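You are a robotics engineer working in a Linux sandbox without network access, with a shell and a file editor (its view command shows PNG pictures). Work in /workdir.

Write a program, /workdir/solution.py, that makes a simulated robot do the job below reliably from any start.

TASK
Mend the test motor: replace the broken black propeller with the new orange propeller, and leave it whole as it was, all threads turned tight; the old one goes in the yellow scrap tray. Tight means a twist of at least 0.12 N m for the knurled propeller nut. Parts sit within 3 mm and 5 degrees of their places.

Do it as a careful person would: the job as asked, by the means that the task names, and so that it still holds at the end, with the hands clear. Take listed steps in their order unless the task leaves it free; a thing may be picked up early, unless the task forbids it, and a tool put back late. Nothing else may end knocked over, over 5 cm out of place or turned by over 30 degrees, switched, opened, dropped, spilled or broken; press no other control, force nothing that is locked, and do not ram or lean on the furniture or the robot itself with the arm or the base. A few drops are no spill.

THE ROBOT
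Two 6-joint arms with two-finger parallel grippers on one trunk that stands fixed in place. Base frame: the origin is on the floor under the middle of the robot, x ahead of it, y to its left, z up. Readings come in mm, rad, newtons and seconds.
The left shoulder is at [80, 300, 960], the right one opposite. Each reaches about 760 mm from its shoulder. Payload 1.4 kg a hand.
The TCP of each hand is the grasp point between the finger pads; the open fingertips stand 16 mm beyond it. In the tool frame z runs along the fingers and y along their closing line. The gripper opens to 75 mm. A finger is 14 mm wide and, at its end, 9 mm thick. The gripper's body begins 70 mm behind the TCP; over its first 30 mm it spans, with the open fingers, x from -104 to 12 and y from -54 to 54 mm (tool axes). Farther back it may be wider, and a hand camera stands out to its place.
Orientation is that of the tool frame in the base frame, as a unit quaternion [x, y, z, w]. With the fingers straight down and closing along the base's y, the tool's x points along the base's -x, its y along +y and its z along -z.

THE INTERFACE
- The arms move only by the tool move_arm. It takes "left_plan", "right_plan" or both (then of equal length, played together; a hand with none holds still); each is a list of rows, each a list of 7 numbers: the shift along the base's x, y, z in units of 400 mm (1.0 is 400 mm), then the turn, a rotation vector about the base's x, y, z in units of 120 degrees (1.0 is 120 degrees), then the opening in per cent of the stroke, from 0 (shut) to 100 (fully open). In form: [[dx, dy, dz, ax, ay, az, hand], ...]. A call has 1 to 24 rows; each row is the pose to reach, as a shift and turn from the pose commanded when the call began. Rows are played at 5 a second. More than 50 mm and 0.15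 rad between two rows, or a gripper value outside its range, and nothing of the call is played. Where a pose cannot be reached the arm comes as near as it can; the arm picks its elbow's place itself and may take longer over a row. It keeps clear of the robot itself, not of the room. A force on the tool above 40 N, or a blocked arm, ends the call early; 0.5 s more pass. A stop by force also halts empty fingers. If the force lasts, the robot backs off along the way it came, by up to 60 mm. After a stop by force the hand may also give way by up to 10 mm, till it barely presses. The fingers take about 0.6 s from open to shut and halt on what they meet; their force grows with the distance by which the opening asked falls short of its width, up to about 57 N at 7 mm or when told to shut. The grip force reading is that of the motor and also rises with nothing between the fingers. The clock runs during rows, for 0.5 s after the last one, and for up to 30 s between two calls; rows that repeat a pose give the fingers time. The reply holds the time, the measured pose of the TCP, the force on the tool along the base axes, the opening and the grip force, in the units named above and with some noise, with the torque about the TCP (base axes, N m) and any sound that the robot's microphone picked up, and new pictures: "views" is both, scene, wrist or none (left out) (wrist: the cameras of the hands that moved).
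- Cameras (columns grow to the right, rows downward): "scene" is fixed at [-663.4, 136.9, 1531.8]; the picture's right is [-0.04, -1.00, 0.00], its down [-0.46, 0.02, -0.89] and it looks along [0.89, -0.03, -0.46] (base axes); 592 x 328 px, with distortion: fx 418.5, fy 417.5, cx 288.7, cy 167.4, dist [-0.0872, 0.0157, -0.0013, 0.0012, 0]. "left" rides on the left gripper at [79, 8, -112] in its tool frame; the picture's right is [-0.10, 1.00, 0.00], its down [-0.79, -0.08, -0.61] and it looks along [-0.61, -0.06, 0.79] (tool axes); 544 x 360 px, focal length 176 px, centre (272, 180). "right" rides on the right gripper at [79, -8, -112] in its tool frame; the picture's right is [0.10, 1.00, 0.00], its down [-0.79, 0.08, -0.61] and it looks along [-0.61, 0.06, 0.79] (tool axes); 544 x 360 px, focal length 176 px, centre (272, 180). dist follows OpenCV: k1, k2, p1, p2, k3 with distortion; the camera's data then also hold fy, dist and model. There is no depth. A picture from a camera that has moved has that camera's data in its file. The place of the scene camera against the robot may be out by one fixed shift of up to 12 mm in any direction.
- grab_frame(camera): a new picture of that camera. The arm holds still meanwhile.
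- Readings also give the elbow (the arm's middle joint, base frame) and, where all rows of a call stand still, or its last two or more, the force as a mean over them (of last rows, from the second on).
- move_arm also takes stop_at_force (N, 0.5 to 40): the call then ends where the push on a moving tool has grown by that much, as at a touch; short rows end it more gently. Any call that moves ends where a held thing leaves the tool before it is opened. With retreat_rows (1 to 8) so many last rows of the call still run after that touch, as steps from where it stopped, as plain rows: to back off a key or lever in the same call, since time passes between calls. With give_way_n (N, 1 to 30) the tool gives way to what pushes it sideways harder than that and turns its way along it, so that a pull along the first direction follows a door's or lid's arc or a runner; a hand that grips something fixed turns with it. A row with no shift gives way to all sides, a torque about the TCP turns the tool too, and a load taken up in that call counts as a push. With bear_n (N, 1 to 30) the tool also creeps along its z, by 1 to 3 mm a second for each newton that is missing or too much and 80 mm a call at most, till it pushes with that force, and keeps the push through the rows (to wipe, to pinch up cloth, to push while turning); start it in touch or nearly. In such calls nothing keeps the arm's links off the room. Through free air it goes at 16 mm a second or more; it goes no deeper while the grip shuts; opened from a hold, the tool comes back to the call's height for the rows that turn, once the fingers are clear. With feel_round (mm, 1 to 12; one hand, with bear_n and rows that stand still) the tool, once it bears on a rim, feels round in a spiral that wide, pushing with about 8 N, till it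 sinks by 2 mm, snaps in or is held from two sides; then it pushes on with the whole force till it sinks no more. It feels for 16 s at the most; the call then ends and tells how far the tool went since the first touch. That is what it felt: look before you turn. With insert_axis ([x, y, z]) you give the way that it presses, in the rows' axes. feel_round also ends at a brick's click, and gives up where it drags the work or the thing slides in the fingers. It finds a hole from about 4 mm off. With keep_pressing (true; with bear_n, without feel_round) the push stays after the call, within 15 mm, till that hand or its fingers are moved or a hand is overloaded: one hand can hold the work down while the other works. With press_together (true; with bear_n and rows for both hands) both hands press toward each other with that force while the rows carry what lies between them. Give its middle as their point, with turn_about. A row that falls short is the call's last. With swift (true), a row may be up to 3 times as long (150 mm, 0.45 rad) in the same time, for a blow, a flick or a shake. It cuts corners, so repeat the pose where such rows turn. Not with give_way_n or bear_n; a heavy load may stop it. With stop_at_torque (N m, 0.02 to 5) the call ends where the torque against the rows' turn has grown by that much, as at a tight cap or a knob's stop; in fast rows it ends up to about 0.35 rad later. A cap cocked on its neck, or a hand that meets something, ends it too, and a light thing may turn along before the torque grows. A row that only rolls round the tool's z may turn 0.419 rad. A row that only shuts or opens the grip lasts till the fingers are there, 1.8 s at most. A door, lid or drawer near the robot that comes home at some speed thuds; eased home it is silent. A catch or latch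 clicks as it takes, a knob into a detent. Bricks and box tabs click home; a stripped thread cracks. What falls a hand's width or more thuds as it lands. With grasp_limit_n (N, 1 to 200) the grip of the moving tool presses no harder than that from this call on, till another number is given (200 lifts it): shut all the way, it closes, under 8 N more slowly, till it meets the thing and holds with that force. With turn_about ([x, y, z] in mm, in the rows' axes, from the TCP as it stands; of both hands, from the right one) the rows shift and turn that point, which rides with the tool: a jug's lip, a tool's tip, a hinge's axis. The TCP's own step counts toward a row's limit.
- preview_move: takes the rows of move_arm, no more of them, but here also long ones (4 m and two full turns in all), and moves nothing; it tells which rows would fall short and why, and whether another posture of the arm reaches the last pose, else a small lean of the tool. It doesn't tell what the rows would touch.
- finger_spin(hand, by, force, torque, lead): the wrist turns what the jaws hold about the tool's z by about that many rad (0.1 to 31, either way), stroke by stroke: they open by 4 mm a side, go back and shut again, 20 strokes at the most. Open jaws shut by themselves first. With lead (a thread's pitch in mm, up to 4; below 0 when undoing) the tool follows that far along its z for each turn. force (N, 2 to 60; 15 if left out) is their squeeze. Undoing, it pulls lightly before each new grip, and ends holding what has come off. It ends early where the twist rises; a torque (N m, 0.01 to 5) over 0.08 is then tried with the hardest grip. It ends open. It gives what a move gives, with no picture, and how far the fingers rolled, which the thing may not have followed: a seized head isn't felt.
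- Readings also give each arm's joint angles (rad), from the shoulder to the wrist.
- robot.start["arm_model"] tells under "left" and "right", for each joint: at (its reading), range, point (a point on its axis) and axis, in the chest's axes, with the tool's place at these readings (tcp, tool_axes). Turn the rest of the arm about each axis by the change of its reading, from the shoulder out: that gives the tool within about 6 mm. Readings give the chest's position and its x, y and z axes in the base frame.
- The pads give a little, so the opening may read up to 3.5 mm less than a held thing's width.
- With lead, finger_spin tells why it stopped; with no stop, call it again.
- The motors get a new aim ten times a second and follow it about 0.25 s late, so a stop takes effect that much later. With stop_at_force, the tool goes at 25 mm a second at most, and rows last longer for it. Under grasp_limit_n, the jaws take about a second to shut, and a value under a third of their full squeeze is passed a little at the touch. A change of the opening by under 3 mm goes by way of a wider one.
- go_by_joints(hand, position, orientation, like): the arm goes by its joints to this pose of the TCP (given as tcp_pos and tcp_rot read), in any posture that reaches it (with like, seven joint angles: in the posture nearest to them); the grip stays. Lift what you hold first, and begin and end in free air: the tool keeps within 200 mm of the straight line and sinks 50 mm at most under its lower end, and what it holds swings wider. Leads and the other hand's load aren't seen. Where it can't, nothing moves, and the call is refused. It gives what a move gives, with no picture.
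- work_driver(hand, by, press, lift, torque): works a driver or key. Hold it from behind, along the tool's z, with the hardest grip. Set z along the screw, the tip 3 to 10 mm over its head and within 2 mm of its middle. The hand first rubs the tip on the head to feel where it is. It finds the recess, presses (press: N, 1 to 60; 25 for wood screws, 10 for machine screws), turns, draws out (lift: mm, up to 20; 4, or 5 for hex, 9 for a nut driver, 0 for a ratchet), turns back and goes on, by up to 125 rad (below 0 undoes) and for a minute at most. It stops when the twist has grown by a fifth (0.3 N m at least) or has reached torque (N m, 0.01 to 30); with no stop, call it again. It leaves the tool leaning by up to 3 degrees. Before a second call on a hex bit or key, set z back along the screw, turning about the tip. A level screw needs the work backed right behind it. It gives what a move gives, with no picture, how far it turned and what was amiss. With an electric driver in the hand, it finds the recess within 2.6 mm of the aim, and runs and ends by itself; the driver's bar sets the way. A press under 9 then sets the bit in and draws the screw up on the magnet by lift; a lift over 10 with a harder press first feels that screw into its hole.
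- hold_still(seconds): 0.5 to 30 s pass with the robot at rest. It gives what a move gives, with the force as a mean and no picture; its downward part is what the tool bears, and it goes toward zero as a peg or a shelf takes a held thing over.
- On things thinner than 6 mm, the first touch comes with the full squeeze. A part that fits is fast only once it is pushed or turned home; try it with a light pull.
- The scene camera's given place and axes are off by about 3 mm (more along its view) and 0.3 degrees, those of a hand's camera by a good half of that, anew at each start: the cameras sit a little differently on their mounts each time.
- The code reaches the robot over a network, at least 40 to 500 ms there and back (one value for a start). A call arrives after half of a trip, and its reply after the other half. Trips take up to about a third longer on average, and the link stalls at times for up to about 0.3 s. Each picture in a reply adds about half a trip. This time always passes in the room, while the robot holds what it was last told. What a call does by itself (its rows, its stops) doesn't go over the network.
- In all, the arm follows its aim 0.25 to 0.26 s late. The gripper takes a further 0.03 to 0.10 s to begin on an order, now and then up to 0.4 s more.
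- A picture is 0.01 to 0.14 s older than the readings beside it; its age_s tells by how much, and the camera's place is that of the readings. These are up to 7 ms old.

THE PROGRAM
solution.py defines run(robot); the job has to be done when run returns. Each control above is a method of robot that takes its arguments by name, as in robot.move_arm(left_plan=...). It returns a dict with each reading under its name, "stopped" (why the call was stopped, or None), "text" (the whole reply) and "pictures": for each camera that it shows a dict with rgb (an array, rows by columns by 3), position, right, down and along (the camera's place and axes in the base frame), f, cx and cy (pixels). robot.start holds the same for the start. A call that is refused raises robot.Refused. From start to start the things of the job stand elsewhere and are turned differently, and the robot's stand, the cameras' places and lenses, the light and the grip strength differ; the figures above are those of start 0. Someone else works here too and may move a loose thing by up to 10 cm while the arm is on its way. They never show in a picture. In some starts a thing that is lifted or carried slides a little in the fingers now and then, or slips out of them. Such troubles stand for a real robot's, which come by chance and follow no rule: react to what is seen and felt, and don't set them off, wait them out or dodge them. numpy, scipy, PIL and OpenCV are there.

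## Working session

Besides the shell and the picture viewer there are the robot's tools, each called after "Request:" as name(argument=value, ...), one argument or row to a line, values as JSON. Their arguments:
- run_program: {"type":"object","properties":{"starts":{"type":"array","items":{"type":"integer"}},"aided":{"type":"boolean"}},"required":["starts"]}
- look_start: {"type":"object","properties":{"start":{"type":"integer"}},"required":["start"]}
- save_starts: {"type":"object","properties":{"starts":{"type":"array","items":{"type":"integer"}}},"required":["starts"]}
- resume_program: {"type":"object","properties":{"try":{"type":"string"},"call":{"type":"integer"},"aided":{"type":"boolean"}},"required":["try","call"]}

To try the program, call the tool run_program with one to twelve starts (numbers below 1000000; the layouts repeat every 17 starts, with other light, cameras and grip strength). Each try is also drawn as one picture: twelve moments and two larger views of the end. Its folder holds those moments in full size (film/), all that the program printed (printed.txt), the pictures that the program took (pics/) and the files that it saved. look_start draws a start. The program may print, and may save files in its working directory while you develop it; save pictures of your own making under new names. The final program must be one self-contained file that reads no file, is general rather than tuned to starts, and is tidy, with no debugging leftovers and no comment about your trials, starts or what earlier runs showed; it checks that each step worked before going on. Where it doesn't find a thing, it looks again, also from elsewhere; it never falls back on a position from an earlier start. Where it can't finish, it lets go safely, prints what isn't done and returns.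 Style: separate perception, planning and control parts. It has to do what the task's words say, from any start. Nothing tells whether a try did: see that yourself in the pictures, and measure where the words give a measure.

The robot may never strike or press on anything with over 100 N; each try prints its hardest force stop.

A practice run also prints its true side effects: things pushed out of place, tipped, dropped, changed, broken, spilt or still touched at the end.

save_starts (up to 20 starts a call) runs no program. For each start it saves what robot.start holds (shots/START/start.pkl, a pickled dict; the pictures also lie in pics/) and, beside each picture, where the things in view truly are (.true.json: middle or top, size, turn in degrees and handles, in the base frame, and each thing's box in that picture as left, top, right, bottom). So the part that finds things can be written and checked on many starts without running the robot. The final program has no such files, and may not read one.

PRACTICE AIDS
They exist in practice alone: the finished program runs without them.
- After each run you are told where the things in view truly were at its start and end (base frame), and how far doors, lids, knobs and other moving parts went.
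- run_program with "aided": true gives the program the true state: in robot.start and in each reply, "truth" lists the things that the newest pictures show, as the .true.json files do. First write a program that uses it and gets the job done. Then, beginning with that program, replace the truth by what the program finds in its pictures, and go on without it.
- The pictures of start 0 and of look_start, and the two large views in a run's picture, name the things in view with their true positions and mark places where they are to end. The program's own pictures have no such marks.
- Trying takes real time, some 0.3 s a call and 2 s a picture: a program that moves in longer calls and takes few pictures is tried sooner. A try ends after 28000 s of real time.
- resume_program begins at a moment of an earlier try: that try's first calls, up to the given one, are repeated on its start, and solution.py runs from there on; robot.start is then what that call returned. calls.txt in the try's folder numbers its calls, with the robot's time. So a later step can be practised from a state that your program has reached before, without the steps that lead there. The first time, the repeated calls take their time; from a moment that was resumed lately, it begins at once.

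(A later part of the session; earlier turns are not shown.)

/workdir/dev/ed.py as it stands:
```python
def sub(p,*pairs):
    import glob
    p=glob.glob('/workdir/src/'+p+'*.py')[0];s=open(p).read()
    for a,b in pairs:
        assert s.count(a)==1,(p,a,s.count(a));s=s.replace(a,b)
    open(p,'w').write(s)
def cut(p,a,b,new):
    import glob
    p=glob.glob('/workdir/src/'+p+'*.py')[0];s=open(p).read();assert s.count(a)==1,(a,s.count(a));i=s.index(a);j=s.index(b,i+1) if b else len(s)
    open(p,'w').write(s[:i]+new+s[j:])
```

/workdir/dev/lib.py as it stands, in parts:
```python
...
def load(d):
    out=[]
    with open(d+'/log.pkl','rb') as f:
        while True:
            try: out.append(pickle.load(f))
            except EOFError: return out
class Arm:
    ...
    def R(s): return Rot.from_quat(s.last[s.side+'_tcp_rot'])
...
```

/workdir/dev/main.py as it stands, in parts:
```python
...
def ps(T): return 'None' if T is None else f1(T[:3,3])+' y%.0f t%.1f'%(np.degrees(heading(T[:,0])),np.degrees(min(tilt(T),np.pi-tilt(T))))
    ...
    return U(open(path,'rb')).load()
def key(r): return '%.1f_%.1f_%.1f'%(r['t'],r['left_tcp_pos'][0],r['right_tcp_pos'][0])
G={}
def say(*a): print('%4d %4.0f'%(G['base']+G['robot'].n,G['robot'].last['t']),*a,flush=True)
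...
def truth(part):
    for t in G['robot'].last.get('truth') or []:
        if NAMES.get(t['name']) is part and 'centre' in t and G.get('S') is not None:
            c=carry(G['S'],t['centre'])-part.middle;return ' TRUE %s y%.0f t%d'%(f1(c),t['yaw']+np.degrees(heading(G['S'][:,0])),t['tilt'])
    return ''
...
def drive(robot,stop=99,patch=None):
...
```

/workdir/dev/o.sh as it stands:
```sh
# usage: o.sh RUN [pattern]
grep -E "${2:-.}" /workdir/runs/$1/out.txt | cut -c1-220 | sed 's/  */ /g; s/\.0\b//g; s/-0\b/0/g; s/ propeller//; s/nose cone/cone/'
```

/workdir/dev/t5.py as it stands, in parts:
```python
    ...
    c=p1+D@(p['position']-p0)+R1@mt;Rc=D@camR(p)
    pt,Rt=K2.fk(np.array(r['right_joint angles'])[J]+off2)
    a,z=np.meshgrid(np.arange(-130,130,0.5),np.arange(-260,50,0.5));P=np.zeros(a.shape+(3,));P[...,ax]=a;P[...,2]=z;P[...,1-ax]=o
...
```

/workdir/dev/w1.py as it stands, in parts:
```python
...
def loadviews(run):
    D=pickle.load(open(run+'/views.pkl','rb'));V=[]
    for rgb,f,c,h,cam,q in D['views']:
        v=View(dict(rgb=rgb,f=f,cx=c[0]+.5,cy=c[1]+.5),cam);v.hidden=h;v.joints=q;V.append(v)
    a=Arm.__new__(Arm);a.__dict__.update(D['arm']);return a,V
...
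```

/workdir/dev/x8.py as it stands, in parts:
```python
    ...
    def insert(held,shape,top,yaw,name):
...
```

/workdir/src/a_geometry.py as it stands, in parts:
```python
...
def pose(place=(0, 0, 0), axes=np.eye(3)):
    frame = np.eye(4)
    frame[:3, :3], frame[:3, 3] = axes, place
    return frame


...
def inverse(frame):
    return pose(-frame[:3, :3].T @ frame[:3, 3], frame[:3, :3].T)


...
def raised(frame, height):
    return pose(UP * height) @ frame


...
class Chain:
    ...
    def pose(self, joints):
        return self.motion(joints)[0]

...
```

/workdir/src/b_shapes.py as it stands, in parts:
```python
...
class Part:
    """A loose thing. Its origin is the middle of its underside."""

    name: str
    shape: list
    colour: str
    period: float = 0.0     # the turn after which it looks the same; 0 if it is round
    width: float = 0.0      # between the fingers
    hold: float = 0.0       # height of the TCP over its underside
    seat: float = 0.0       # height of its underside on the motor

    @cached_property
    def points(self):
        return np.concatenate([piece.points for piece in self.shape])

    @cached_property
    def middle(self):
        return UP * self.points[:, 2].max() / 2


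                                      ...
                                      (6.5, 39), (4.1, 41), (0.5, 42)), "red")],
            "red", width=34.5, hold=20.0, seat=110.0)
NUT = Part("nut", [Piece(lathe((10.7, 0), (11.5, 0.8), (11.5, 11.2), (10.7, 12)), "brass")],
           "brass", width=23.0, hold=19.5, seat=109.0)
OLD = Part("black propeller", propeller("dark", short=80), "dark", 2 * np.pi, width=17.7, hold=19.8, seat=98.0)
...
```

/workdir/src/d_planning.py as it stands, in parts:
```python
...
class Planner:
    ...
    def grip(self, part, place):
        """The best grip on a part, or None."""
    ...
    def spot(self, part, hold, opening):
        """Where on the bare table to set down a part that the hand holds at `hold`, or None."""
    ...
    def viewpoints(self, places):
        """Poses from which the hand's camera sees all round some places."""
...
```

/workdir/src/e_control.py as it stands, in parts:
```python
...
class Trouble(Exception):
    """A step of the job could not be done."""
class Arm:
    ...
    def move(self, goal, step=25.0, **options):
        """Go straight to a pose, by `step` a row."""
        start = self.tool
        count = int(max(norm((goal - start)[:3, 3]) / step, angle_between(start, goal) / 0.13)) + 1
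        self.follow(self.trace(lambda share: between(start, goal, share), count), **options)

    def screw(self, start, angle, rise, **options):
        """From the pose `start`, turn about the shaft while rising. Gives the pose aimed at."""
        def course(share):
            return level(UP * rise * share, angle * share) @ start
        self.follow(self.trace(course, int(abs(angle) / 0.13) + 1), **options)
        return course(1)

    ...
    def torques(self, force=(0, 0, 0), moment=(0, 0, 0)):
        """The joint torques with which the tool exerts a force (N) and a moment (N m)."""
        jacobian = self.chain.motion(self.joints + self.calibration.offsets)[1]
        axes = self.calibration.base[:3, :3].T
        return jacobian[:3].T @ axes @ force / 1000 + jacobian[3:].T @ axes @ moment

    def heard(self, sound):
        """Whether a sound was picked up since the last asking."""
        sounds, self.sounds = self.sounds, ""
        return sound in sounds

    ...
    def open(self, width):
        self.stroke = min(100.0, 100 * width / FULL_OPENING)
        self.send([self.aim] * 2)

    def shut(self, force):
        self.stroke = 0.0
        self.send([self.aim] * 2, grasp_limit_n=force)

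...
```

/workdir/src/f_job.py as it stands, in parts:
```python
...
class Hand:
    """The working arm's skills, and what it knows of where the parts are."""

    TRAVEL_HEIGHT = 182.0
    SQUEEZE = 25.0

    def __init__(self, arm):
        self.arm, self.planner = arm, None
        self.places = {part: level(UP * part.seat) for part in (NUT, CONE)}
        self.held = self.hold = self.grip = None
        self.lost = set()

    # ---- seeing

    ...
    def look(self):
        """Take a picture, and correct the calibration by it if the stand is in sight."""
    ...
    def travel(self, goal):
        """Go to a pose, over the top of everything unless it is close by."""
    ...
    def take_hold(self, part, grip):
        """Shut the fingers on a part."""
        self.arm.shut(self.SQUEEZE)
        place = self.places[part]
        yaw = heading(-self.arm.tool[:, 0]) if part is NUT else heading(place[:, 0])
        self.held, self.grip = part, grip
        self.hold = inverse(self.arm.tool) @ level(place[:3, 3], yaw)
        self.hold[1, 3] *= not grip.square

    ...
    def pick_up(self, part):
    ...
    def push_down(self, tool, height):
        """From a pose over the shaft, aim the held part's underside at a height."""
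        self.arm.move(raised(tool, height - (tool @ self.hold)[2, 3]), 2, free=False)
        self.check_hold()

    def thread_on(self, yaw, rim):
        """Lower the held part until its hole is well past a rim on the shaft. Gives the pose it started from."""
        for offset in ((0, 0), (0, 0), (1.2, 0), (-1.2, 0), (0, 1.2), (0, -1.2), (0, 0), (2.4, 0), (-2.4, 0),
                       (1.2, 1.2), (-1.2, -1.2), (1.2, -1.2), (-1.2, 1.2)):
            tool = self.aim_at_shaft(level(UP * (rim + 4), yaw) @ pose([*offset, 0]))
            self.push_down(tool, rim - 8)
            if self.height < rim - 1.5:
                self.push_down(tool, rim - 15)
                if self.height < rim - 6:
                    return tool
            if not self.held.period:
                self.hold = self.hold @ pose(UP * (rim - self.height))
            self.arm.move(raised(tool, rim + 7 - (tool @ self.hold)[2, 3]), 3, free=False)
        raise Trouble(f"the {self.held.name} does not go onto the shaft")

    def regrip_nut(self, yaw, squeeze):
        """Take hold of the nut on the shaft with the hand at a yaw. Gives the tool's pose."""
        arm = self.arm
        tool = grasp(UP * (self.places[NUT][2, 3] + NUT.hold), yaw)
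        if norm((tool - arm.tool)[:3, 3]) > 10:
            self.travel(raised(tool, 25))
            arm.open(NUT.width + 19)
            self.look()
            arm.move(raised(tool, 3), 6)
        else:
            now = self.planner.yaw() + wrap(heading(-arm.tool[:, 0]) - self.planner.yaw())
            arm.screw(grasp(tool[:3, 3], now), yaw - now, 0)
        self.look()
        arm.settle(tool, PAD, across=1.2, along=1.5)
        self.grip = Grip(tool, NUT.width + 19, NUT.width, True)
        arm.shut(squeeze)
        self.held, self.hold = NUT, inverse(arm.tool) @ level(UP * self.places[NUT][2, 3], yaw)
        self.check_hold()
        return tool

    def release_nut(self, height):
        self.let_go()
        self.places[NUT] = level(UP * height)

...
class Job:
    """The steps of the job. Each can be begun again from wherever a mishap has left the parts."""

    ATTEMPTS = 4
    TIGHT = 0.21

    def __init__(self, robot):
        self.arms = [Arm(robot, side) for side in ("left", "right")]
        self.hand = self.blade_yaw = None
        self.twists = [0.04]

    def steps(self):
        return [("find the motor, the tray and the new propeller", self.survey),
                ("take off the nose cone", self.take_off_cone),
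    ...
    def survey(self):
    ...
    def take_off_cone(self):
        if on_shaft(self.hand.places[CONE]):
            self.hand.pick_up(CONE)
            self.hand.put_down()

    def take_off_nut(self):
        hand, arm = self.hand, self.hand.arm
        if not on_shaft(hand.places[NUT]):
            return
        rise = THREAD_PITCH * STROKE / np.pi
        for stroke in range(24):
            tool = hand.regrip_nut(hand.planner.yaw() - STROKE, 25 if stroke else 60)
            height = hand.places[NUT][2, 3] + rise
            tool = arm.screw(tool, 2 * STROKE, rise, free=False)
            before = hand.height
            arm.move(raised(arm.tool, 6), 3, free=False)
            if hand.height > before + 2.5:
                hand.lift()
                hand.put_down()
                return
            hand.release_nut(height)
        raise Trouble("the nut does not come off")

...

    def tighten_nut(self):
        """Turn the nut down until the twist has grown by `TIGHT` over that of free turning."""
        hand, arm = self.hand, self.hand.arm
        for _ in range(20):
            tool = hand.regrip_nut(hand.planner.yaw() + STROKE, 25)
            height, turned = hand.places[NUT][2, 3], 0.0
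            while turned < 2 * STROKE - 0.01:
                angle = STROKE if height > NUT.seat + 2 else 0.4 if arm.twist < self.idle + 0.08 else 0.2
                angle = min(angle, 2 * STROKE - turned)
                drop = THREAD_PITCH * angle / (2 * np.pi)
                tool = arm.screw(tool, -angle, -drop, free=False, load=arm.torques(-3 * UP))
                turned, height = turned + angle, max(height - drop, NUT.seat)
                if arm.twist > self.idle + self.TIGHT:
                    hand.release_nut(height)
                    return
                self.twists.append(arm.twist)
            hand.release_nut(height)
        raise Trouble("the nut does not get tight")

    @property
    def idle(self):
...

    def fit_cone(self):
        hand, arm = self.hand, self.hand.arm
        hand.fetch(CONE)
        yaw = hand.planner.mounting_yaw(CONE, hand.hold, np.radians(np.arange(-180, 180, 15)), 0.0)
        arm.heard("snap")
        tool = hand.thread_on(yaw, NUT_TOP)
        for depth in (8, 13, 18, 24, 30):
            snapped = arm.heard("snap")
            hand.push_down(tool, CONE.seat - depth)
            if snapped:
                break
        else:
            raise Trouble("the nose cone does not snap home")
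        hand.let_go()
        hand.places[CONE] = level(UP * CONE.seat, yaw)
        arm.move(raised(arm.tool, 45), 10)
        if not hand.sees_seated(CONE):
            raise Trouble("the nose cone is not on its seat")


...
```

```bash
cd /workdir && sh dev/o.sh 026_start39 | grep -B8 -A12 'Mishap'; python3 - <<'EOF'
import sys; sys.path.insert(0,'/workdir/dev')
from lib import load
L=load('runs/026_start39')
for i in range(299,304): print(i,L[i][2]['stopped'],L[i][2]['right_tcp_pos'],L[i][2]['right_opening'],len(L[i][1]['right_plan']),L[i][2].get('heard'))
EOF
echo; sh dev/o.sh 026_start35 | grep -A48 'STEP 6'; echo; sh dev/o.sh 026_start34 screw | tail -12;  sh dev/o.sh 026_start37 screw | tail -8; sh dev/o.sh 026_start39 screw | tail -6
```

```text
 280 651 push 93 -> [0.2 0.4 98.5] y90 t0.2 [0.2, 0.5, 2.7]
 284 657 seated orange TRUE [0 0 97.5] y-90 t0
 284 657 SAVED 5
 284 657 STEP 5 put the nut on and tighten it
 289 667 sees nut [-100 31.3 0] y75 t0 TRUE [-100 31 0] y41 t0
 292 671 sees nut [-100.1 31.4 0.1] y75 t0.1 TRUE [-100 31 0] y41 t0
 298 681 took nut [-100.7 31 19] y-100 t0.5 square op 22.2
 301 687 hold [0.6 0.2 18.9] d [0.2 0.2 0.1 0 0 0] at [-101 31.1 43.1] y80 t0.1 TRUE [-101 31 43] y43 t0
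Mishap: the arm was stopped (stopped in row 8 (right hand): the held thing left the tool; the commanded pose is now the measured one).
 302 691 SAVED recover op 0.1
 305 697 seek nut
 313 722 FOUND nut [-100 32 0.5] y0 t0.4 TRUE [-100 32 0] y44 t0
 317 732 sees nut [-100.3 31.8 0.6] y0 t0.4 TRUE [-100 32 0] y44 t0
 320 737 sees nut [-100.5 32 0.6] y0 t0.4 TRUE [-100 32 0] y44 t0
 324 744 took nut [-101.2 31.7 21.3] y-100 t0.2 square op 22.2
 327 750 hold [0.4 0.1 20.8] d [0.1 0.1 0 0 0 0] at [-99.8 33.6 45] y81 t0.3 TRUE [-100 34 44] y44 t0
 331 759 hold [0.5 0.1 20.8] d [0.1 0 0 0 0 0] at [0.3 1.6 148.1] y118 t0.1 TRUE [-1 2 148] y81 t0
 333 762 hold [0.5 0.2 20.8] d [0 0 0 0 0 0] at [0.1 0.8 134] y118 t0.1 TRUE [-1 -1 134] y81 t0
 334 764 aimed [0 0 132] [0.1 0.3 133.6] y118 t0.1
 335 767 push 120 -> [0.2 0.1 119] y117 t0.1 [0.8, 0.3, 0.7]
 336 769 push 113 -> [0.2 0.5 115.7] y118 t0.4 [0.4, 1.4, 4.4]
299 None [353.5, -81.0, 780.9] 22.2 11 None
300 None [352.7, -81.5, 804.3] 22.2 6 None
301 None [352.8, -81.4, 804.4] 22.2 1 None
302 stopped in row 8 (right hand): the held thing left the tool; the commanded pose is now the measured one [353.1, -82.5, 924.3] 0.1 8 thud
303 None [353.1, -82.6, 924.4] 0.1 2 None

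 467 956 STEP 6 put the cone back
 473 970 sees cone [-40.4 -135.3 0.1] y61 t0.7 TRUE [-40 -135 0] y-31 t0
 476 974 sees cone [-40.1 -136 0.1] y62 t1.2 TRUE [-40 -135 0] y-31 t0
 479 979 took cone [-39.8 -135.6 20.4] y96 t0.5 square op 33.9
 482 984 hold [0.2 0.2 20.6] d [0.6 0.1 0.1 0 0.1 0] at [-36.6 -134.7 46.1] y62 t0.7 TRUE [-37 -135 46] y-31 t1
 486 993 hold [0.4 0.2 20.7] d [0.1 0.2 0.1 0.1 0.1 0] at [-2.6 0.9 144] y60 t0.6 TRUE [-3 0 144] y-32 t0
 488 996 hold [0.3 0.1 20.8] d [0.1 0 0 0.1 0.1 0] at [0.4 0.9 126] y60 t0.2 TRUE [0 -2 126] y-32 t0
 491 1000 aimed [0 0 125] [0.4 0.2 126.3] y60 t0.3
 492 1002 push 113 -> [0 0.3 119.5] y60 t0.2 [1.5, 0.1, 6.4]
 493 1005 push 106 -> [0.5 0.1 114.6] y60 t0.3 [1, 0.6, 6]
 494 1007 push 102 -> [0.9 0.6 114.5] y60 t0.6 [0.7, 0.4, 6.1]
 495 1010 push 97 -> [0.9 0.5 114.1] y60 t1 [0.8, -1.3, 9.7]
 496 1014 push 92 -> [0.8 0.5 113.9] y60 t1.1 [1.2, 0.5, 12]
 497 1018 push 86 -> [0.8 0.5 113.2] y60 t1.3 [0.1, -2.3, 12.8]
 498 1023 push 80 -> [0.9 0.9 112.9] y60 t1.6 [-1.3, -2.3, 15.1]
Mishap: the cone does not snap home.
 498 1023 SAVED recover op 33.9
 501 1028 hold [0.8 0.1 20.5] d [-1 0.4 0.2 0.3 0.2 0] at [0.3 0.6 160.8] y60 t1.9 TRUE [0 -5 160] y-30 t20
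 501 1028 spot cone [-100 -4 0] y-135 t0
 505 1044 hold [-1 0.2 20.4] d [0.2 0.1 0.2 0.2 0.4 0] at [-100.6 -3.8 35.8] y-135 t0.6 TRUE [-100 0 35] y135 t19
 513 1055 sees cone [-98.1 -1.4 0] y-136 t0.5 TRUE [-97 -2 0] y133 t0
 515 1059 sees cone [-98.1 -1.4 0.1] y-136 t0.8 TRUE [-97 -2 0] y133 t0
 518 1062 sees cone [-98.3 -1.6 0.1] y-135 t1.1 TRUE [-97 -2 0] y133 t0
 522 1069 took cone [-98.8 -2.1 19.5] y-97 t0.8 square op 33.9
 525 1074 hold [0.3 0.2 19.4] d [0.2 0 0.1 0.2 0.3 0] at [-97.8 -1.5 44.1] y-135 t0.6 TRUE [-98 -1 44] y133 t1
 530 1089 hold [0.1 0.3 19.4] d [0.2 0.1 0 0.1 0.4 0] at [0.9 1.4 147.6] y60 t0.4 TRUE [-1 1 149] y-32 t0
 532 1092 hold [0 0.2 19.4] d [0 0 0 0 0.3 0] at [0.3 0.8 128.8] y60 t0.6 TRUE [0 0 130] y-32 t0
 539 1100 aimed [0 0 125] [0.1 0.2 124.3] y60 t0.7
 540 1103 push 113 -> [1.7 1.4 120] y60 t0.9 [0, 0.8, 3.4]
 542 1105 hold [0.4 0.2 18.5] d [0.3 0.3 0.2 0.2 0 0] at [3 1.6 127.3] y60 t0.9 TRUE [3 1 127] y-32 t0
 544 1108 aimed [0 0 125] [0.1 0.1 126.5] y60 t0.2
 545 1111 push 113 -> [0.7 0.3 113.6] y60 t0.2 [0.7, 0.1, 1.1]
 546 1113 heard: snap
 546 1113 push 106 -> [1.1 0.3 109.9] y60 t0.2 [1, 0.5, 5.1]
 547 1115 push 102 -> [1.3 0.6 109.7] y60 t0.2 [1.4, 0.1, 6.9]
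 551 1120 seated cone TRUE [0 0 110] y-31 t0
 551 1120 SAVED 7
 554 1129 END

 447 934 screw 0.20 M 0.10 lag -21 z 125.8 op 22.7 [3.4, -1, 2]
 448 936 screw 0.40 M 0.25 lag -37 z 125.5 op 22.7 [2.2, 0.3, 1.8]
 456 952 screw 0.40 M 0.03 lag -18 z 127.5 op 22.6 [-2, 1.2, 1.6]
 457 954 screw 0.40 M 0.21 lag -32 z 127 op 23 [-2.6, 1.3, 1.5]
 458 955 screw 0.20 M 0.06 lag -16 z 126.7 op 22.6 [-1.7, 0.4, 0.7]
 459 957 screw 0.40 M 0.19 lag -33 z 126.7 op 23 [0.6, 0.4, 1.7]
 460 958 screw 0.20 M 0.06 lag -24 z 127.1 op 22.6 [-1.4, 0.1, 0.1]
 461 960 screw 0.40 M 0.21 lag -37 z 126.7 op 22.8 [2.4, 0, 3.3]
 462 962 screw 0.20 M 0.09 lag -20 z 126.5 op 22.6 [2.5, 0.7, 2.5]
 463 964 screw 0.40 M 0.25 lag -34 z 126 op 22.8 [2.8, 0.6, 2.6]
 464 965 screw 0.20 M 0.12 lag -23 z 125.8 op 22.8 [1.1, -1.1, 2.5]
 465 967 screw 0.40 M 0.28 lag -35 z 125.4 op 22.6 [1.7, 0, 2]
 416 920 screw 0.40 M 0.02 lag 13 z 126.8 op 22.3 [-3.3, 0.8, 1.3]
 417 923 screw 0.40 M 0.08 lag 15 z 127 op 22.2 [-3, -1.5, 0.2]
 418 925 screw 0.40 M 0.11 lag 12 z 127 op 22.2 [2.2, 0.3, 2.3]
 419 927 screw 0.40 M 0.07 lag 18 z 126.8 op 22.1 [1.6, 1.1, 2.8]
 420 929 screw 0.40 M 0.23 lag 34 z 126.6 op 22.1 [2.1, 1, 2.1]
 421 930 screw 0.20 M 0.19 lag 34 z 126.4 op 22.6 [2.2, 0.1, 2.5]
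 422 932 screw 0.20 M 0.07 lag 20 z 126 op 22.6 [0.2, 1, 0.8]
 430 948 screw 0.40 M 0.30 lag 37 z 126.6 op 22.5 [-2.8, 0.9, 1.4]
 501 1152 screw 0.20 M 0.08 lag 20 z 126.5 op 22.4 [3.6, 2.4, 2.7]
 502 1155 screw 0.40 M 0.20 lag 34 z 125.8 op 23.3 [3.4, 1.6, 2.8]
 503 1156 screw 0.20 M 0.08 lag 23 z 125.6 op 22.6 [3, 0.9, 2]
 504 1159 screw 0.40 M 0.25 lag 37 z 124.8 op 23.1 [2.9, 1.6, 1.8]
 505 1160 screw 0.20 M 0.07 lag 24 z 124.7 op 22.7 [5.3, 2.4, 1.9]
 506 1162 screw 0.20 M 0.28 lag 33 z 124.3 op 22.2 [2.9, 0.7, 1.3]
```

```bash
cd /workdir && sh dev/o.sh 026_start34 SAVED; cat > solution.py <<'EOF'
import sys; sys.path.insert(0,'/workdir/dev')
from main import *
def patch(job):
    hand=job.hand;arm=hand.arm
    tool=hand.regrip_nut(hand.planner.yaw(),60)
    for i in range(6): tool=arm.screw(tool,0.1,0,free=False)
    for k in range(2):
        hand.release_nut(109)
        tool=hand.regrip_nut(hand.planner.yaw()+STROKE,60)
        for i in range(22):
            tool=arm.screw(tool,-0.14,0,free=False)
            if arm.heard('crack'): return True
    return True
def run(robot): drive(robot,patch=patch)
EOF
```

```text
 14 38 SAVED 1
 37 87 SAVED 2
 176 387 SAVED 3
 203 441 SAVED 4
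 272 571 SAVED 5
 469 972 SAVED 6
 501 1027 SAVED 7
```

Request:
resume_program(
  try="026_start34",
  call=469,
  aided=true,
)

```text
start 34: the program crashed; ended at 988 s after 0 calls; force stops 0; side effects: prop nut on the floor; picture: runs/027_start34/film.png
truly, at the start (base frame, mm): orange propeller middle [584.0, 179.0, 771.0], turned -38.0 degrees; red nose cone middle [396.0, 170.0, 871.0], turned -45.0 degrees; broken black propeller middle [389.0, 176.0, 843.0], turned -45.0 degrees; yellow scrap tray middle [283.0, 354.0, 755.0], turned -45.0 degrees; propeller leaflet middle [584.0, 440.0, 873.0], turned -48.0 degrees; propeller holder middle [584.0, 179.0, 759.0], turned -38.0 degrees; plywood deck middle [668.0, -138.0, 781.0], turned -45.0 degrees; yellow servo middle [668.0, 46.0, 763.0], turned -48.0 degrees; blue radio battery middle [767.0, -286.0, 752.0], turned -40.0 degrees; white servo horn middle [732.0, 103.0, 757.0], turned -45.0 degrees
truly, at the end (base frame, mm): orange propeller middle [395.0, 169.0, 843.0], turned 140.0 degrees; red nose cone middle [438.0, 293.0, 761.0], turned -15.0 degrees; broken black propeller middle [283.0, 355.0, 749.0], turned 44.0 degrees; propeller holder middle [583.0, 176.0, 759.0], turned -39.0 degrees; yellow scrap tray middle [282.0, 355.0, 755.0], turned -45.0 degrees; yellow servo middle [668.0, 46.0, 763.0], turned -48.0 degrees; propeller leaflet middle [584.0, 440.0, 873.0], turned -48.0 degrees; white servo horn middle [732.0, 103.0, 757.0], turned -45.0 degrees; plywood deck middle [668.0, -138.0, 781.0], turned -45.0 degrees; green servo middle [711.0, 4.0, 763.0], turned -43.0 degrees; white servo horn middle [771.0, 64.0, 757.0], turned -45.0 degrees; horn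 holder middle [771.0, 64.0, 748.0], turned -45.0 degrees; blue radio battery middle [767.0, -286.0, 752.0], turned -40.0 degrees; red servo middle [753.0, -39.0, 763.0], turned -41.0 degrees
Traceback (most recent call last):
  File "solution.py", line 14, in run
    def run(robot): drive(robot,patch=patch)
                    ~~~~~^^^^^^^^^^^^^^^^^^^
  File "/workdir/dev/main.py", line 59, in drive
    job=Job(robot);T={t['name']:t for t in start.get('truth') or []}
  File "/workdir/src/f_job.py", line 319, in __init__
    self.arms = [Arm(robot, side) for side in ("left", "right")]
                 ~~~^^^^^^^^^^^^^
  File "/workdir/src/e_control.py", line 25, in __init__
    picture = robot.start["pictures"][side]
              ~~~~~~~~~~~~~~~~~~~~~~~^^^^^^
KeyError: 'right'
```

```bash
cd /workdir && cat > solution.py <<'EOF'
import sys; sys.path.insert(0,'/workdir/dev')
from main import *
def patch(job):
    job.survey();Hand.SQUEEZE=60;job.take_off_cone()
    hand=job.hand;arm=hand.arm
    tool=hand.regrip_nut(hand.planner.yaw(),60)
    for i in range(8): tool=arm.screw(tool,0.1,0,free=False)
    for k in range(3):
        hand.release_nut(109)
        tool=hand.regrip_nut(hand.planner.yaw()+STROKE,60)
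        for i in range(16):
            tool=arm.screw(tool,-0.2,0,free=False)
            if arm.heard('crack'): return True
    hand.release_nut(109)
    tool=hand.regrip_nut(hand.planner.yaw(),60)
    for i in range(8): tool=arm.screw(tool,0.1,0,free=False)
    return True
def run(robot): drive(robot,patch=patch)
EOF
```

```text
(no output)
```

Request:
run_program(
  starts=[34],
  aided=true,
)

```text
start 34: the program ran to its end; ended at 214 s after 138 calls; force stops 0; side effects: prop nut is still touched; picture: runs/028_start34/film.png
truly, at the start (base frame, mm): orange propeller middle [584.0, 179.0, 771.0], turned -38.0 degrees; red nose cone middle [396.0, 170.0, 871.0], turned -45.0 degrees; broken black propeller middle [389.0, 176.0, 843.0], turned -45.0 degrees; yellow scrap tray middle [283.0, 354.0, 755.0], turned -45.0 degrees; propeller leaflet middle [584.0, 440.0, 873.0], turned -48.0 degrees; propeller holder middle [584.0, 179.0, 759.0], turned -38.0 degrees; plywood deck middle [668.0, -138.0, 781.0], turned -45.0 degrees; yellow servo middle [668.0, 46.0, 763.0], turned -48.0 degrees; blue radio battery middle [767.0, -286.0, 752.0], turned -40.0 degrees; white servo horn middle [732.0, 103.0, 757.0], turned -45.0 degrees
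truly, at the end (base frame, mm): orange propeller middle [584.0, 179.0, 771.0], turned -38.0 degrees; knurled propeller nut middle [396.0, 170.0, 855.0], turned -13.0 degrees; red nose cone middle [446.0, 300.0, 761.0], turned -29.0 degrees; broken black propeller middle [389.0, 176.0, 843.0], turned -45.0 degrees; propeller holder middle [584.0, 179.0, 759.0], turned -38.0 degrees; yellow scrap tray middle [283.0, 354.0, 755.0], turned -45.0 degrees; yellow servo middle [668.0, 46.0, 763.0], turned -48.0 degrees; propeller leaflet middle [584.0, 440.0, 873.0], turned -48.0 degrees; white servo horn middle [732.0, 103.0, 757.0], turned -45.0 degrees; plywood deck middle [668.0, -138.0, 781.0], turned -45.0 degrees; green servo middle [711.0, 4.0, 763.0], turned -43.0 degrees; white servo horn middle [771.0, 64.0, 757.0], turned -45.0 degrees; horn holder middle [771.0, 64.0, 748.0], turned -45.0 degrees; blue radio battery middle [767.0, -286.0, 752.0], turned -40.0 degrees; red servo middle [753.0, -39.0, 763.0], turned -41.0 degrees
```

```bash
cd /workdir && sh dev/o.sh 028_start34 'screw|heard|took|Err' | awk '/screw/{printf "%s M%s l%s o%s; ",$4,$6,$8,$12;next}{print}'
```

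```text
 23 57 took cone [0.2 0.2 130] y98 t0.4 square op 33
 24 61 heard: pop
0.10 M0.16 l21 o22.1; 0.10 M0.07 l23 o21.7; 0.10 M0.20 l29 o21.9; 0.10 M0.19 l27 o21.9; 0.10 M0.19 l25 o21.9; 0.10 M0.09 l18 o21.9; 0.10 M0.08 l20 o21.9; 0.10 M0.03 l12 o21.9; 0.20 M0.07 l-20 o22.3; 0.20 M0.06 l-17 o21.9; 0.20 M0.24 l-32 o21.9; 0.20 M0.33 l-43 o21.9; 0.20 M0.55 l-70 o22; 0.20 M0.26 l-37 o22.4; 0.20 M0.23 l-38 o21.7; 0.20 M0.60 l-72 o22.3; 0.20 M0.26 l-49 o22.6; 0.20 M0.18 l-29 o22; 0.20 M0.62 l-80 o21.8; 0.20 M0.33 l-48 o22.4; 0.20 M0.08 l-22 o21.9; 0.20 M0.65 l-69 o21.9; 0.20 M0.23 l-41 o22.3; 0.20 M0.25 l-31 o21.1; 0.20 M0.39 l-50 o21.7; 0.20 M0.53 l-60 o22.4; 0.20 M0.22 l-31 o22.1; 0.20 M0.40 l-42 o21.9; 0.20 M0.58 l-71 o22.2; 0.20 M0.28 l-42 o22.6; 0.20 M0.29 l-36 o21.4; 0.20 M0.58 l-69 o22.1; 0.20 M0.30 l-42 o22.6; 0.20 M0.18 l-24 o21.6; 0.20 M0.64 l-74 o21.8; 0.20 M0.33 l-40 o22.7; 0.20 M0.07 l-22 o22.1; 0.20 M0.61 l-73 o22.3; 0.20 M0.37 l-43 o22.4; 0.20 M0.04 l-12 o21.7; 0.20 M0.42 l-53 o21.9; 0.20 M0.53 l-61 o22.5; 0.20 M0.17 l-35 o22.3; 0.20 M0.35 l-42 o21.6; 0.20 M0.56 l-70 o22.3; 0.20 M0.21 l-30 o22.4; 0.20 M0.26 l-35 o21.8; 0.20 M0.57 l-69 o22.3; 0.20 M0.33 l-41 o22.4; 0.20 M0.21 l-29 o21.9; 0.20 M0.64 l-74 o21.8; 0.20 M0.35 l-43 o22.7; 0.20 M0.10 l-16 o21.7; 0.20 M0.60 l-69 o21.7; 0.20 M0.02 l-31 o22.3; 0.20 M0.29 l-28 o21.2; 0.10 M0.18 l28 o22.3; 0.10 M0.08 l23 o21.9; 0.10 M0.26 l34 o21.5; 0.10 M0.23 l30 o21.5; 0.10 M0.15 l25 o21.5; 0.10 M0.07 l28 o21.5; 0.10 M0.11 l18 o21.5; 0.10 M0.05 l17 o21.5; 
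```

```bash
cd /workdir && cat > /tmp/e.py <<'EOF'
import sys; sys.path.insert(0,'/workdir/dev')
from ed import *
sub('b',('''    seat: float = 0.0       # height of its underside on the motor
''','''    seat: float = 0.0       # height of its underside on the motor
    squeeze: float = 25.0   # grip force in N
'''),('hold=20.0, seat=110.0)','hold=20.0, seat=110.0, squeeze=45.0)'),('hold=19.5, seat=109.0)','hold=19.5, seat=109.0, squeeze=40.0)'))
sub('f',('    SQUEEZE = 25.0\n',''),('self.arm.shut(self.SQUEEZE)','self.arm.shut(part.squeeze)'),
('''            self.push_down(tool, rim - 8)
            if self.height < rim - 1.5:
                self.push_down(tool, rim - 15)
                if self.height < rim - 6:
                    return tool
            if not self.held.period:
''','''            self.push_down(tool, rim - 7)
            if self.height < rim - 3:
                self.push_down(tool, rim - 14)
                if self.height < rim - 7:
                    return tool
            elif not self.held.period:
'''),
('def regrip_nut(self, yaw, squeeze):','def regrip_nut(self, yaw, squeeze=NUT.squeeze):'),
('hand.planner.yaw() - STROKE, 25 if stroke else 60)','hand.planner.yaw() - STROKE, NUT.squeeze if stroke else 60)'),
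('    TIGHT = 0.21\n','    TIGHT = 0.22\n'),
('''        self.twists = [0.04]
''',''))
cut('f','    def tighten_nut','    def fit_cone','''    def tighten_nut(self):
        """Turn the nut down until the twist is twice read `TIGHT` over that of free turning."""
        hand, arm = self.hand, self.hand.arm
        twists = [0.04]
        for _ in range(20):
            tool = hand.regrip_nut(hand.planner.yaw() + STROKE)
            height, idle = hand.places[NUT][2, 3], np.median(twists[:12])
            count = 3 if height > NUT.seat + 2 else 14
            for _ in range(count):
                drop = THREAD_PITCH * STROKE / np.pi / count
                tool = arm.screw(tool, -2 * STROKE / count, -drop, free=False, load=arm.torques(-3 * UP))
                height = max(height - drop, NUT.seat)
                twists.append(arm.twist)
                if sum(twist > idle + self.TIGHT for twist in twists[-5:]) >= 2:
                    hand.release_nut(height)
                    return
            hand.release_nut(height)
        raise Trouble("the nut does not get tight")

''')
sub('f',('''        for depth in (8, 13, 18, 24, 30):
            snapped = arm.heard("snap")
            hand.push_down(tool, CONE.seat - depth)
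            if snapped:
                break
''','''        for depth in (8, 13, 19, 26):
            hand.push_down(tool, CONE.seat - depth)
            if arm.heard("snap"):
                break
'''))
EOF
python3 /tmp/e.py; cat > solution.py <<'EOF'
import sys; sys.path.insert(0,'/workdir/dev')
from main import *
def drop(job,part,goal,frac):
    """let the part fall in the middle of a move"""
    hand=job.hand;arm=hand.arm;R=G['robot'];orig=R.r.move_arm
    def move_arm(**k):
        rows=k[arm.side+'_plan']
        for r in rows[int(frac*len(rows)):]: r[6]=(part.width+5)/.75
        return orig(**k)
    R.r.move_arm=move_arm
    arm.move(goal,30);R.r.move_arm=orig
    hand.held=None;arm.open(60)
    say('DROPPED',part.name,'to',ps(arm.tool))
    for v in list(hand.planner.viewpoints([np.zeros(3)]))[:4]:
        hand.travel(v);view=hand.look();VIEWS.append((part.name,view.rgb,view.camera,view.focal,view.centre,view.hidden,truth(part)));say('   ',truth(part))
VIEWS=[]
def patch(job):
    job.survey();hand=job.hand;arm=hand.arm;k=int(abs(G['robot'].start['right_joint angles'][1]*1e3+G['robot'].start['left_tcp_pos'][0]*10))%3
    for part in (CONE,NEW):
        hand.pick_up(part)
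        place=hand.planner.spot(part,hand.hold,hand.grip.opening);tool=place@inverse(hand.hold)
        if part is NEW: hand.travel(raised(tool,[150,100,150][k]))
        elif k: hand.travel(raised(tool,[0,150,70][k]))
        else: arm.move(raised(arm.tool,182-arm.tool[2,3]))
        say('mode',k,'from',ps(arm.tool@hand.hold))
        goal=pose((tool-arm.tool)[:3,3]*[1,1,0])@arm.tool if not k and part is CONE else raised(arm.tool,20)
        drop(job,part,goal,0.6 if not k and part is CONE else 0)
    pickle.dump(VIEWS,open('views.pkl','wb'))
    return True
def run(robot): drive(robot,patch=patch)
EOF
```

```text
(no output)
```

Request:
run_program(
  starts=[41,42,44,47,49,50],
  aided=true,
)

```text
start 41: the program crashed; ended at 121 s after 55 calls; force stops 0; side effects: none; picture: runs/029_start41/film.png
truly, at the start (base frame, mm): orange propeller middle [483.0, -231.0, 771.0], turned -99.0 degrees; red nose cone middle [400.0, -110.0, 871.0], turned -90.0 degrees; broken black propeller middle [400.0, -100.0, 843.0], turned -90.0 degrees; scrap tray top [450.0, 100.0, 744.0], turned -90.0 degrees; propeller holder middle [483.0, -231.0, 759.0], turned -99.0 degrees; yellow servo middle [505.0, -390.0, 763.0], turned -93.0 degrees; green servo middle [505.0, -450.0, 763.0], turned -88.0 degrees; white servo horn middle [590.0, -395.0, 757.0], turned -90.0 degrees; yellow scrap tray middle [450.0, 100.0, 755.0], turned -90.0 degrees; plywood deck middle [375.0, -520.0, 781.0], turned -90.0 degrees; red servo middle [505.0, -510.0, 763.0], turned -86.0 degrees; horn holder middle [590.0, -450.0, 748.0], turned -90.0 degrees; white servo horn middle [590.0, -505.0, 757.0], turned -90.0 degrees; black clamp strap middle [545.0, -610.0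, 747.0], turned -87.0 degrees; propeller leaflet middle [709.0, -52.0, 873.0], turned -88.0 degrees; radio deck leaflet middle [734.0, -520.0, 873.0], turned -90.0 degrees
truly, at the end (base frame, mm): orange propeller middle [432.0, -199.0, 750.0], turned -131.0 degrees; knurled propeller nut middle [400.0, -110.0, 855.0], turned -90.0 degrees; red nose cone middle [368.0, -242.0, 761.0], turned 178.0 degrees; broken black propeller middle [400.0, -100.0, 843.0], turned -90.0 degrees; scrap tray top [450.0, 100.0, 744.0], turned -90.0 degrees; propeller holder middle [484.0, -231.0, 759.0], turned -99.0 degrees; yellow servo middle [505.0, -390.0, 763.0], turned -93.0 degrees; propeller leaflet middle [709.0, -52.0, 873.0], turned -88.0 degrees; green servo middle [505.0, -450.0, 763.0], turned -88.0 degrees; white servo horn middle [590.0, -450.0, 757.0], turned -90.0 degrees; horn holder middle [590.0, -450.0, 748.0], turned -90.0 degrees; yellow scrap tray middle [450.0, 100.0, 755.0], turned -90.0 degrees; red servo middle [505.0, -510.0, 763.0], turned -86.0 degrees; white servo horn middle [590.0, -505.0, 757.0], turned -90.0 degrees; plywood deck middle [375.0, -520.0, 781.0], turned -90.0 degrees; radio deck leaflet middle [734.0, -520.0, 873.0], turned -90.0 degrees
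Traceback (most recent call last):
  File "solution.py", line 30, in run
    def run(robot): drive(robot,patch=patch)
                    ~~~~~^^^^^^^^^^^^^^^^^^^
  File "/workdir/dev/main.py", line 62, in drive
    if patch and patch(job): return
                 ~~~~~^^^^^
  File "solution.py", line 20, in patch
    hand.pick_up(part)
    ~~~~~~~~~~~~^^^^^^
  File "/workdir/src/f_job.py", line 180, in pick_up
    self.lift()
    ~~~~~~~~~^^
  File "/workdir/src/f_job.py", line 169, in lift
    self.arm.move(hover(start, max(rise + 5, 45)), 10)
    ~~~~~~~~~~~~~^^^^^^^^^^^^^^^^^^^^^^^^^^^^^^^^^^^^^
  File "/workdir/src/e_control.py", line 153, in move
    self.follow(self.trace(lambda share: between(start, goal, share), count), **options)
    ~~~~~~~~~~~^^^^^^^^^^^^^^^^^^^^^^^^^^^^^^^^^^^^^^^^^^^^^^^^^^^^^^^^^^^^^^^^^^^^^^^^^
  File "/workdir/src/e_control.py", line 130, in follow
    self.send(aims + aims[-1:])
    ~~~~~~~~~^^^^^^^^^^^^^^^^^^
  File "/workdir/dev/main.py", line 32, in g
    n=G['robot'].n;b=before(s,*a,**k) if before else None;r=f(s,*a,**k);after(s,r,G['robot'].n-n,b,*a,**k);return r
                                                            ~^^^^^^^^^^
  File "/workdir/src/e_control.py", line 119, in send
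    raise Trouble(f"the arm was stopped ({self.reply['stopped']})")
core.Trouble: the arm was stopped (stopped in row 6 (right hand): the held thing left the tool; the commanded pose is now the measured one)

start 42: the program crashed; ended at 133 s after 58 calls; force stops 0; side effects: none; picture: runs/029_start42/film.png
truly, at the start (base frame, mm): orange propeller middle [501.0, -16.0, 771.0], turned -102.0 degrees; red nose cone middle [400.0, -60.0, 871.0], turned -90.0 degrees; broken black propeller middle [400.0, -50.0, 843.0], turned -90.0 degrees; scrap tray top [450.0, 150.0, 744.0], turned -90.0 degrees; yellow servo middle [505.0, -340.0, 763.0], turned -93.0 degrees; green servo middle [505.0, -400.0, 763.0], turned -88.0 degrees; plywood deck middle [375.0, -470.0, 781.0], turned -90.0 degrees; yellow scrap tray middle [450.0, 150.0, 755.0], turned -90.0 degrees; red servo middle [505.0, -460.0, 763.0], turned -86.0 degrees; white servo horn middle [590.0, -345.0, 757.0], turned -90.0 degrees; white servo horn middle [590.0, -400.0, 757.0], turned -90.0 degrees; horn holder middle [590.0, -400.0, 748.0], turned -90.0 degrees; white servo horn middle [590.0, -455.0, 757.0], turned -90.0 degrees; propeller holder middle [501.0, -16.0, 759.0], turned -102.0 degrees; black clamp strap middle [545.0, -560.0, 747.0], turned -87.0 degrees; grey receiver middle [410.0, -645.0, 752.0], turned -94.0 degrees
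truly, at the end (base frame, mm): orange propeller middle [534.0, -28.0, 745.0], turned -42.0 degrees; knurled propeller nut middle [400.0, -60.0, 855.0], turned -90.0 degrees; red nose cone middle [375.0, -150.0, 761.0], turned -90.0 degrees; broken black propeller middle [400.0, -50.0, 843.0], turned -90.0 degrees; scrap tray top [450.0, 150.0, 744.0], turned -90.0 degrees; propeller holder middle [467.0, -18.0, 768.0], turned -57.0 degrees; yellow scrap tray middle [450.0, 150.0, 755.0], turned -90.0 degrees; propeller leaflet middle [706.0, -18.0, 873.0], turned -90.0 degrees; yellow servo middle [505.0, -340.0, 763.0], turned -93.0 degrees; white servo horn middle [590.0, -345.0, 757.0], turned -90.0 degrees; green servo middle [505.0, -400.0, 763.0], turned -88.0 degrees; white servo horn middle [590.0, -400.0, 757.0], turned -90.0 degrees; horn holder middle [590.0, -400.0, 748.0], turned -90.0 degrees
Traceback (most recent call last):
  File "solution.py", line 30, in run
    def run(robot): drive(robot,patch=patch)
                    ~~~~~^^^^^^^^^^^^^^^^^^^
  File "/workdir/dev/main.py", line 62, in drive
    if patch and patch(job): return
                 ~~~~~^^^^^
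  File "solution.py", line 20, in patch
    hand.pick_up(part)
    ~~~~~~~~~~~~^^^^^^
  File "/workdir/src/f_job.py", line 175, in pick_up
    grip = self.approach(part, higher)
  File "/workdir/src/f_job.py", line 132, in approach
    raise Trouble(f"there is no way to grip the {part.name}")
core.Trouble: there is no way to grip the orange propeller

start 44: the program ran to its end; ended at 180 s after 70 calls; force stops 0; side effects: none; picture: runs/029_start44/film.png
truly, at the start (base frame, mm): orange propeller middle [479.0, -93.0, 771.0], turned -95.0 degrees; red nose cone middle [400.0, -60.0, 871.0], turned -90.0 degrees; broken black propeller middle [400.0, -50.0, 843.0], turned -90.0 degrees; scrap tray top [450.0, 150.0, 744.0], turned -90.0 degrees; yellow servo middle [505.0, -340.0, 763.0], turned -93.0 degrees; green servo middle [505.0, -400.0, 763.0], turned -88.0 degrees; yellow scrap tray middle [450.0, 150.0, 755.0], turned -90.0 degrees; plywood deck middle [375.0, -470.0, 781.0], turned -90.0 degrees; red servo middle [505.0, -460.0, 763.0], turned -86.0 degrees; white servo horn middle [590.0, -345.0, 757.0], turned -90.0 degrees; horn holder middle [590.0, -400.0, 748.0], turned -90.0 degrees; propeller holder middle [479.0, -93.0, 759.0], turned -95.0 degrees; black clamp strap middle [545.0, -560.0, 747.0], turned -87.0 degrees; grey receiver middle [410.0, -645.0, 752.0], turned -94.0 degrees; radio deck leaflet middle [734.0, -470.0, 873.0], turned -90.0 degrees; propeller leaflet middle [713.0, 20.0, 873.0], turned -91.0 degrees
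truly, at the end (base frame, mm): orange propeller middle [299.0, -39.0, 745.0], turned -90.0 degrees; knurled propeller nut middle [400.0, -60.0, 855.0], turned -90.0 degrees; red nose cone middle [374.0, -155.0, 761.0], turned -90.0 degrees; broken black propeller middle [400.0, -50.0, 843.0], turned -90.0 degrees; scrap tray top [450.0, 150.0, 744.0], turned -90.0 degrees; yellow scrap tray middle [450.0, 150.0, 755.0], turned -90.0 degrees; propeller holder middle [479.0, -93.0, 759.0], turned -95.0 degrees; yellow servo middle [505.0, -340.0, 763.0], turned -93.0 degrees; green servo middle [505.0, -400.0, 763.0], turned -88.0 degrees; white servo horn middle [590.0, -345.0, 757.0], turned -90.0 degrees; plywood deck middle [375.0, -470.0, 781.0], turned -90.0 degrees; propeller leaflet middle [713.0, 20.0, 873.0], turned -91.0 degrees; red servo middle [505.0, -460.0, 763.0], turned -86.0 degrees; white servo horn middle [590.0, -400.0, 757.0], turned -90.0 degrees; horn holder middle [590.0, -400.0, 748.0], turned -90.0 degrees

start 47: the program ran to its end; ended at 179 s after 74 calls; force stops 0; side effects: none; picture: runs/029_start47/film.png
truly, at the start (base frame, mm): orange propeller middle [479.0, -183.0, 771.0], turned -81.0 degrees; red nose cone middle [450.0, -60.0, 871.0], turned -90.0 degrees; broken black propeller middle [450.0, -50.0, 843.0], turned -90.0 degrees; scrap tray top [500.0, 150.0, 744.0], turned -90.0 degrees; propeller holder middle [479.0, -183.0, 759.0], turned -81.0 degrees; yellow servo middle [555.0, -340.0, 763.0], turned -93.0 degrees; plywood deck middle [425.0, -470.0, 781.0], turned -90.0 degrees; green servo middle [555.0, -400.0, 763.0], turned -88.0 degrees; yellow scrap tray middle [500.0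, 150.0, 755.0], turned -90.0 degrees; red servo middle [555.0, -460.0, 763.0], turned -86.0 degrees; white servo horn middle [640.0, -345.0, 757.0], turned -90.0 degrees; white servo horn middle [640.0, -400.0, 757.0], turned -90.0 degrees; horn holder middle [640.0, -400.0, 748.0], turned -90.0 degrees; white servo horn middle [640.0, -455.0, 757.0], turned -90.0 degrees; black clamp strap middle [595.0, -560.0, 747.0], turned -87.0 degrees; blue radio battery middle [390.0, -645.0, 752.0], turned -85.0 degrees
truly, at the end (base frame, mm): orange propeller middle [391.0, -129.0, 745.0], turned -83.0 degrees; knurled propeller nut middle [450.0, -60.0, 855.0], turned -90.0 degrees; red nose cone middle [349.0, -56.0, 761.0], turned 76.0 degrees; broken black propeller middle [450.0, -50.0, 843.0], turned -93.0 degrees; scrap tray top [500.0, 150.0, 744.0], turned -90.0 degrees; propeller holder middle [478.0, -183.0, 759.0], turned -81.0 degrees; yellow scrap tray middle [500.0, 150.0, 755.0], turned -90.0 degrees; yellow servo middle [555.0, -340.0, 763.0], turned -93.0 degrees; green servo middle [555.0, -400.0, 763.0], turned -88.0 degrees; white servo horn middle [640.0, -345.0, 757.0], turned -90.0 degrees; plywood deck middle [425.0, -470.0, 781.0], turned -90.0 degrees; propeller leaflet middle [771.0, -23.0, 873.0], turned -91.0 degrees; red servo middle [555.0, -460.0, 763.0], turned -86.0 degrees; white servo horn middle [640.0, -400.0, 757.0], turned -90.0 degrees; horn holder middle [640.0, -400.0, 748.0], turned -90.0 degrees

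start 49: the program ran to its end; ended at 181 s after 71 calls; force stops 0; side effects: prop new on the floor; prop new is still touched; picture: runs/029_start49/film.png
truly, at the start (base frame, mm): orange propeller middle [439.0, -284.0, 771.0], turned -93.0 degrees; red nose cone middle [400.0, -160.0, 871.0], turned -90.0 degrees; broken black propeller middle [400.0, -150.0, 843.0], turned -90.0 degrees; scrap tray top [450.0, 50.0, 744.0], turned -90.0 degrees; propeller holder middle [439.0, -284.0, 759.0], turned -93.0 degrees; yellow servo middle [505.0, -440.0, 763.0], turned -93.0 degrees; green servo middle [505.0, -500.0, 763.0], turned -88.0 degrees; yellow scrap tray middle [450.0, 50.0, 755.0], turned -90.0 degrees; plywood deck middle [375.0, -570.0, 781.0], turned -90.0 degrees; red servo middle [505.0, -560.0, 763.0], turned -86.0 degrees; horn holder middle [590.0, -500.0, 748.0], turned -90.0 degrees; white servo horn middle [590.0, -555.0, 757.0], turned -90.0 degrees; propeller leaflet middle [707.0, -92.0, 873.0], turned -90.0 degrees; black clamp strap middle [545.0, -660.0, 747.0], turned -87.0 degrees; radio deck leaflet middle [734.0, -570.0, 873.0], turned -90.0 degrees
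truly, at the end (base frame, mm): orange propeller middle [166.0, -158.0, 55.0], turned 119.0 degrees; knurled propeller nut middle [400.0, -160.0, 855.0], turned -90.0 degrees; red nose cone middle [326.0, -127.0, 761.0], turned -90.0 degrees; broken black propeller middle [400.0, -150.0, 843.0], turned -90.0 degrees; scrap tray top [450.0, 50.0, 744.0], turned -90.0 degrees; propeller holder middle [439.0, -283.0, 759.0], turned -93.0 degrees; yellow scrap tray middle [450.0, 50.0, 755.0], turned -90.0 degrees; yellow servo middle [505.0, -440.0, 763.0], turned -93.0 degrees; green servo middle [505.0, -500.0, 763.0], turned -88.0 degrees; white servo horn middle [590.0, -445.0, 757.0], turned -90.0 degrees; propeller leaflet middle [707.0, -92.0, 873.0], turned -90.0 degrees; plywood deck middle [375.0, -570.0, 781.0], turned -90.0 degrees

start 50: the program ran to its end; ended at 175 s after 73 calls; force stops 0; side effects: none; picture: runs/029_start50/film.png
truly, at the start (base frame, mm): orange propeller middle [544.0, -213.0, 771.0], turned -105.0 degrees; red nose cone middle [450.0, -160.0, 871.0], turned -90.0 degrees; broken black propeller middle [450.0, -150.0, 843.0], turned -90.0 degrees; scrap tray top [500.0, 50.0, 744.0], turned -90.0 degrees; propeller holder middle [544.0, -213.0, 759.0], turned -105.0 degrees; green servo middle [555.0, -500.0, 763.0], turned -88.0 degrees; plywood deck middle [425.0, -570.0, 781.0], turned -90.0 degrees; yellow scrap tray middle [500.0, 50.0, 755.0], turned -90.0 degrees; red servo middle [555.0, -560.0, 763.0], turned -86.0 degrees; white servo horn middle [640.0, -500.0, 757.0], turned -90.0 degrees; horn holder middle [640.0, -500.0, 748.0], turned -90.0 degrees; white servo horn middle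 [640.0, -555.0, 757.0], turned -90.0 degrees; black clamp strap middle [595.0, -660.0, 747.0], turned -87.0 degrees; propeller leaflet middle [772.0, -85.0, 873.0], turned -92.0 degrees
truly, at the end (base frame, mm): orange propeller middle [358.0, -154.0, 745.0], turned 91.0 degrees; knurled propeller nut middle [450.0, -160.0, 855.0], turned -90.0 degrees; red nose cone middle [384.0, -271.0, 755.0], turned -128.0 degrees; broken black propeller middle [450.0, -150.0, 843.0], turned -90.0 degrees; scrap tray top [500.0, 50.0, 744.0], turned -90.0 degrees; propeller holder middle [546.0, -213.0, 759.0], turned -105.0 degrees; yellow scrap tray middle [500.0, 50.0, 755.0], turned -90.0 degrees; yellow servo middle [555.0, -440.0, 763.0], turned -93.0 degrees; green servo middle [555.0, -500.0, 763.0], turned -88.0 degrees; white servo horn middle [640.0, -445.0, 757.0], turned -90.0 degrees; plywood deck middle [425.0, -570.0, 781.0], turned -90.0 degrees; propeller leaflet middle [772.0, -85.0, 873.0], turned -92.0 degrees
```

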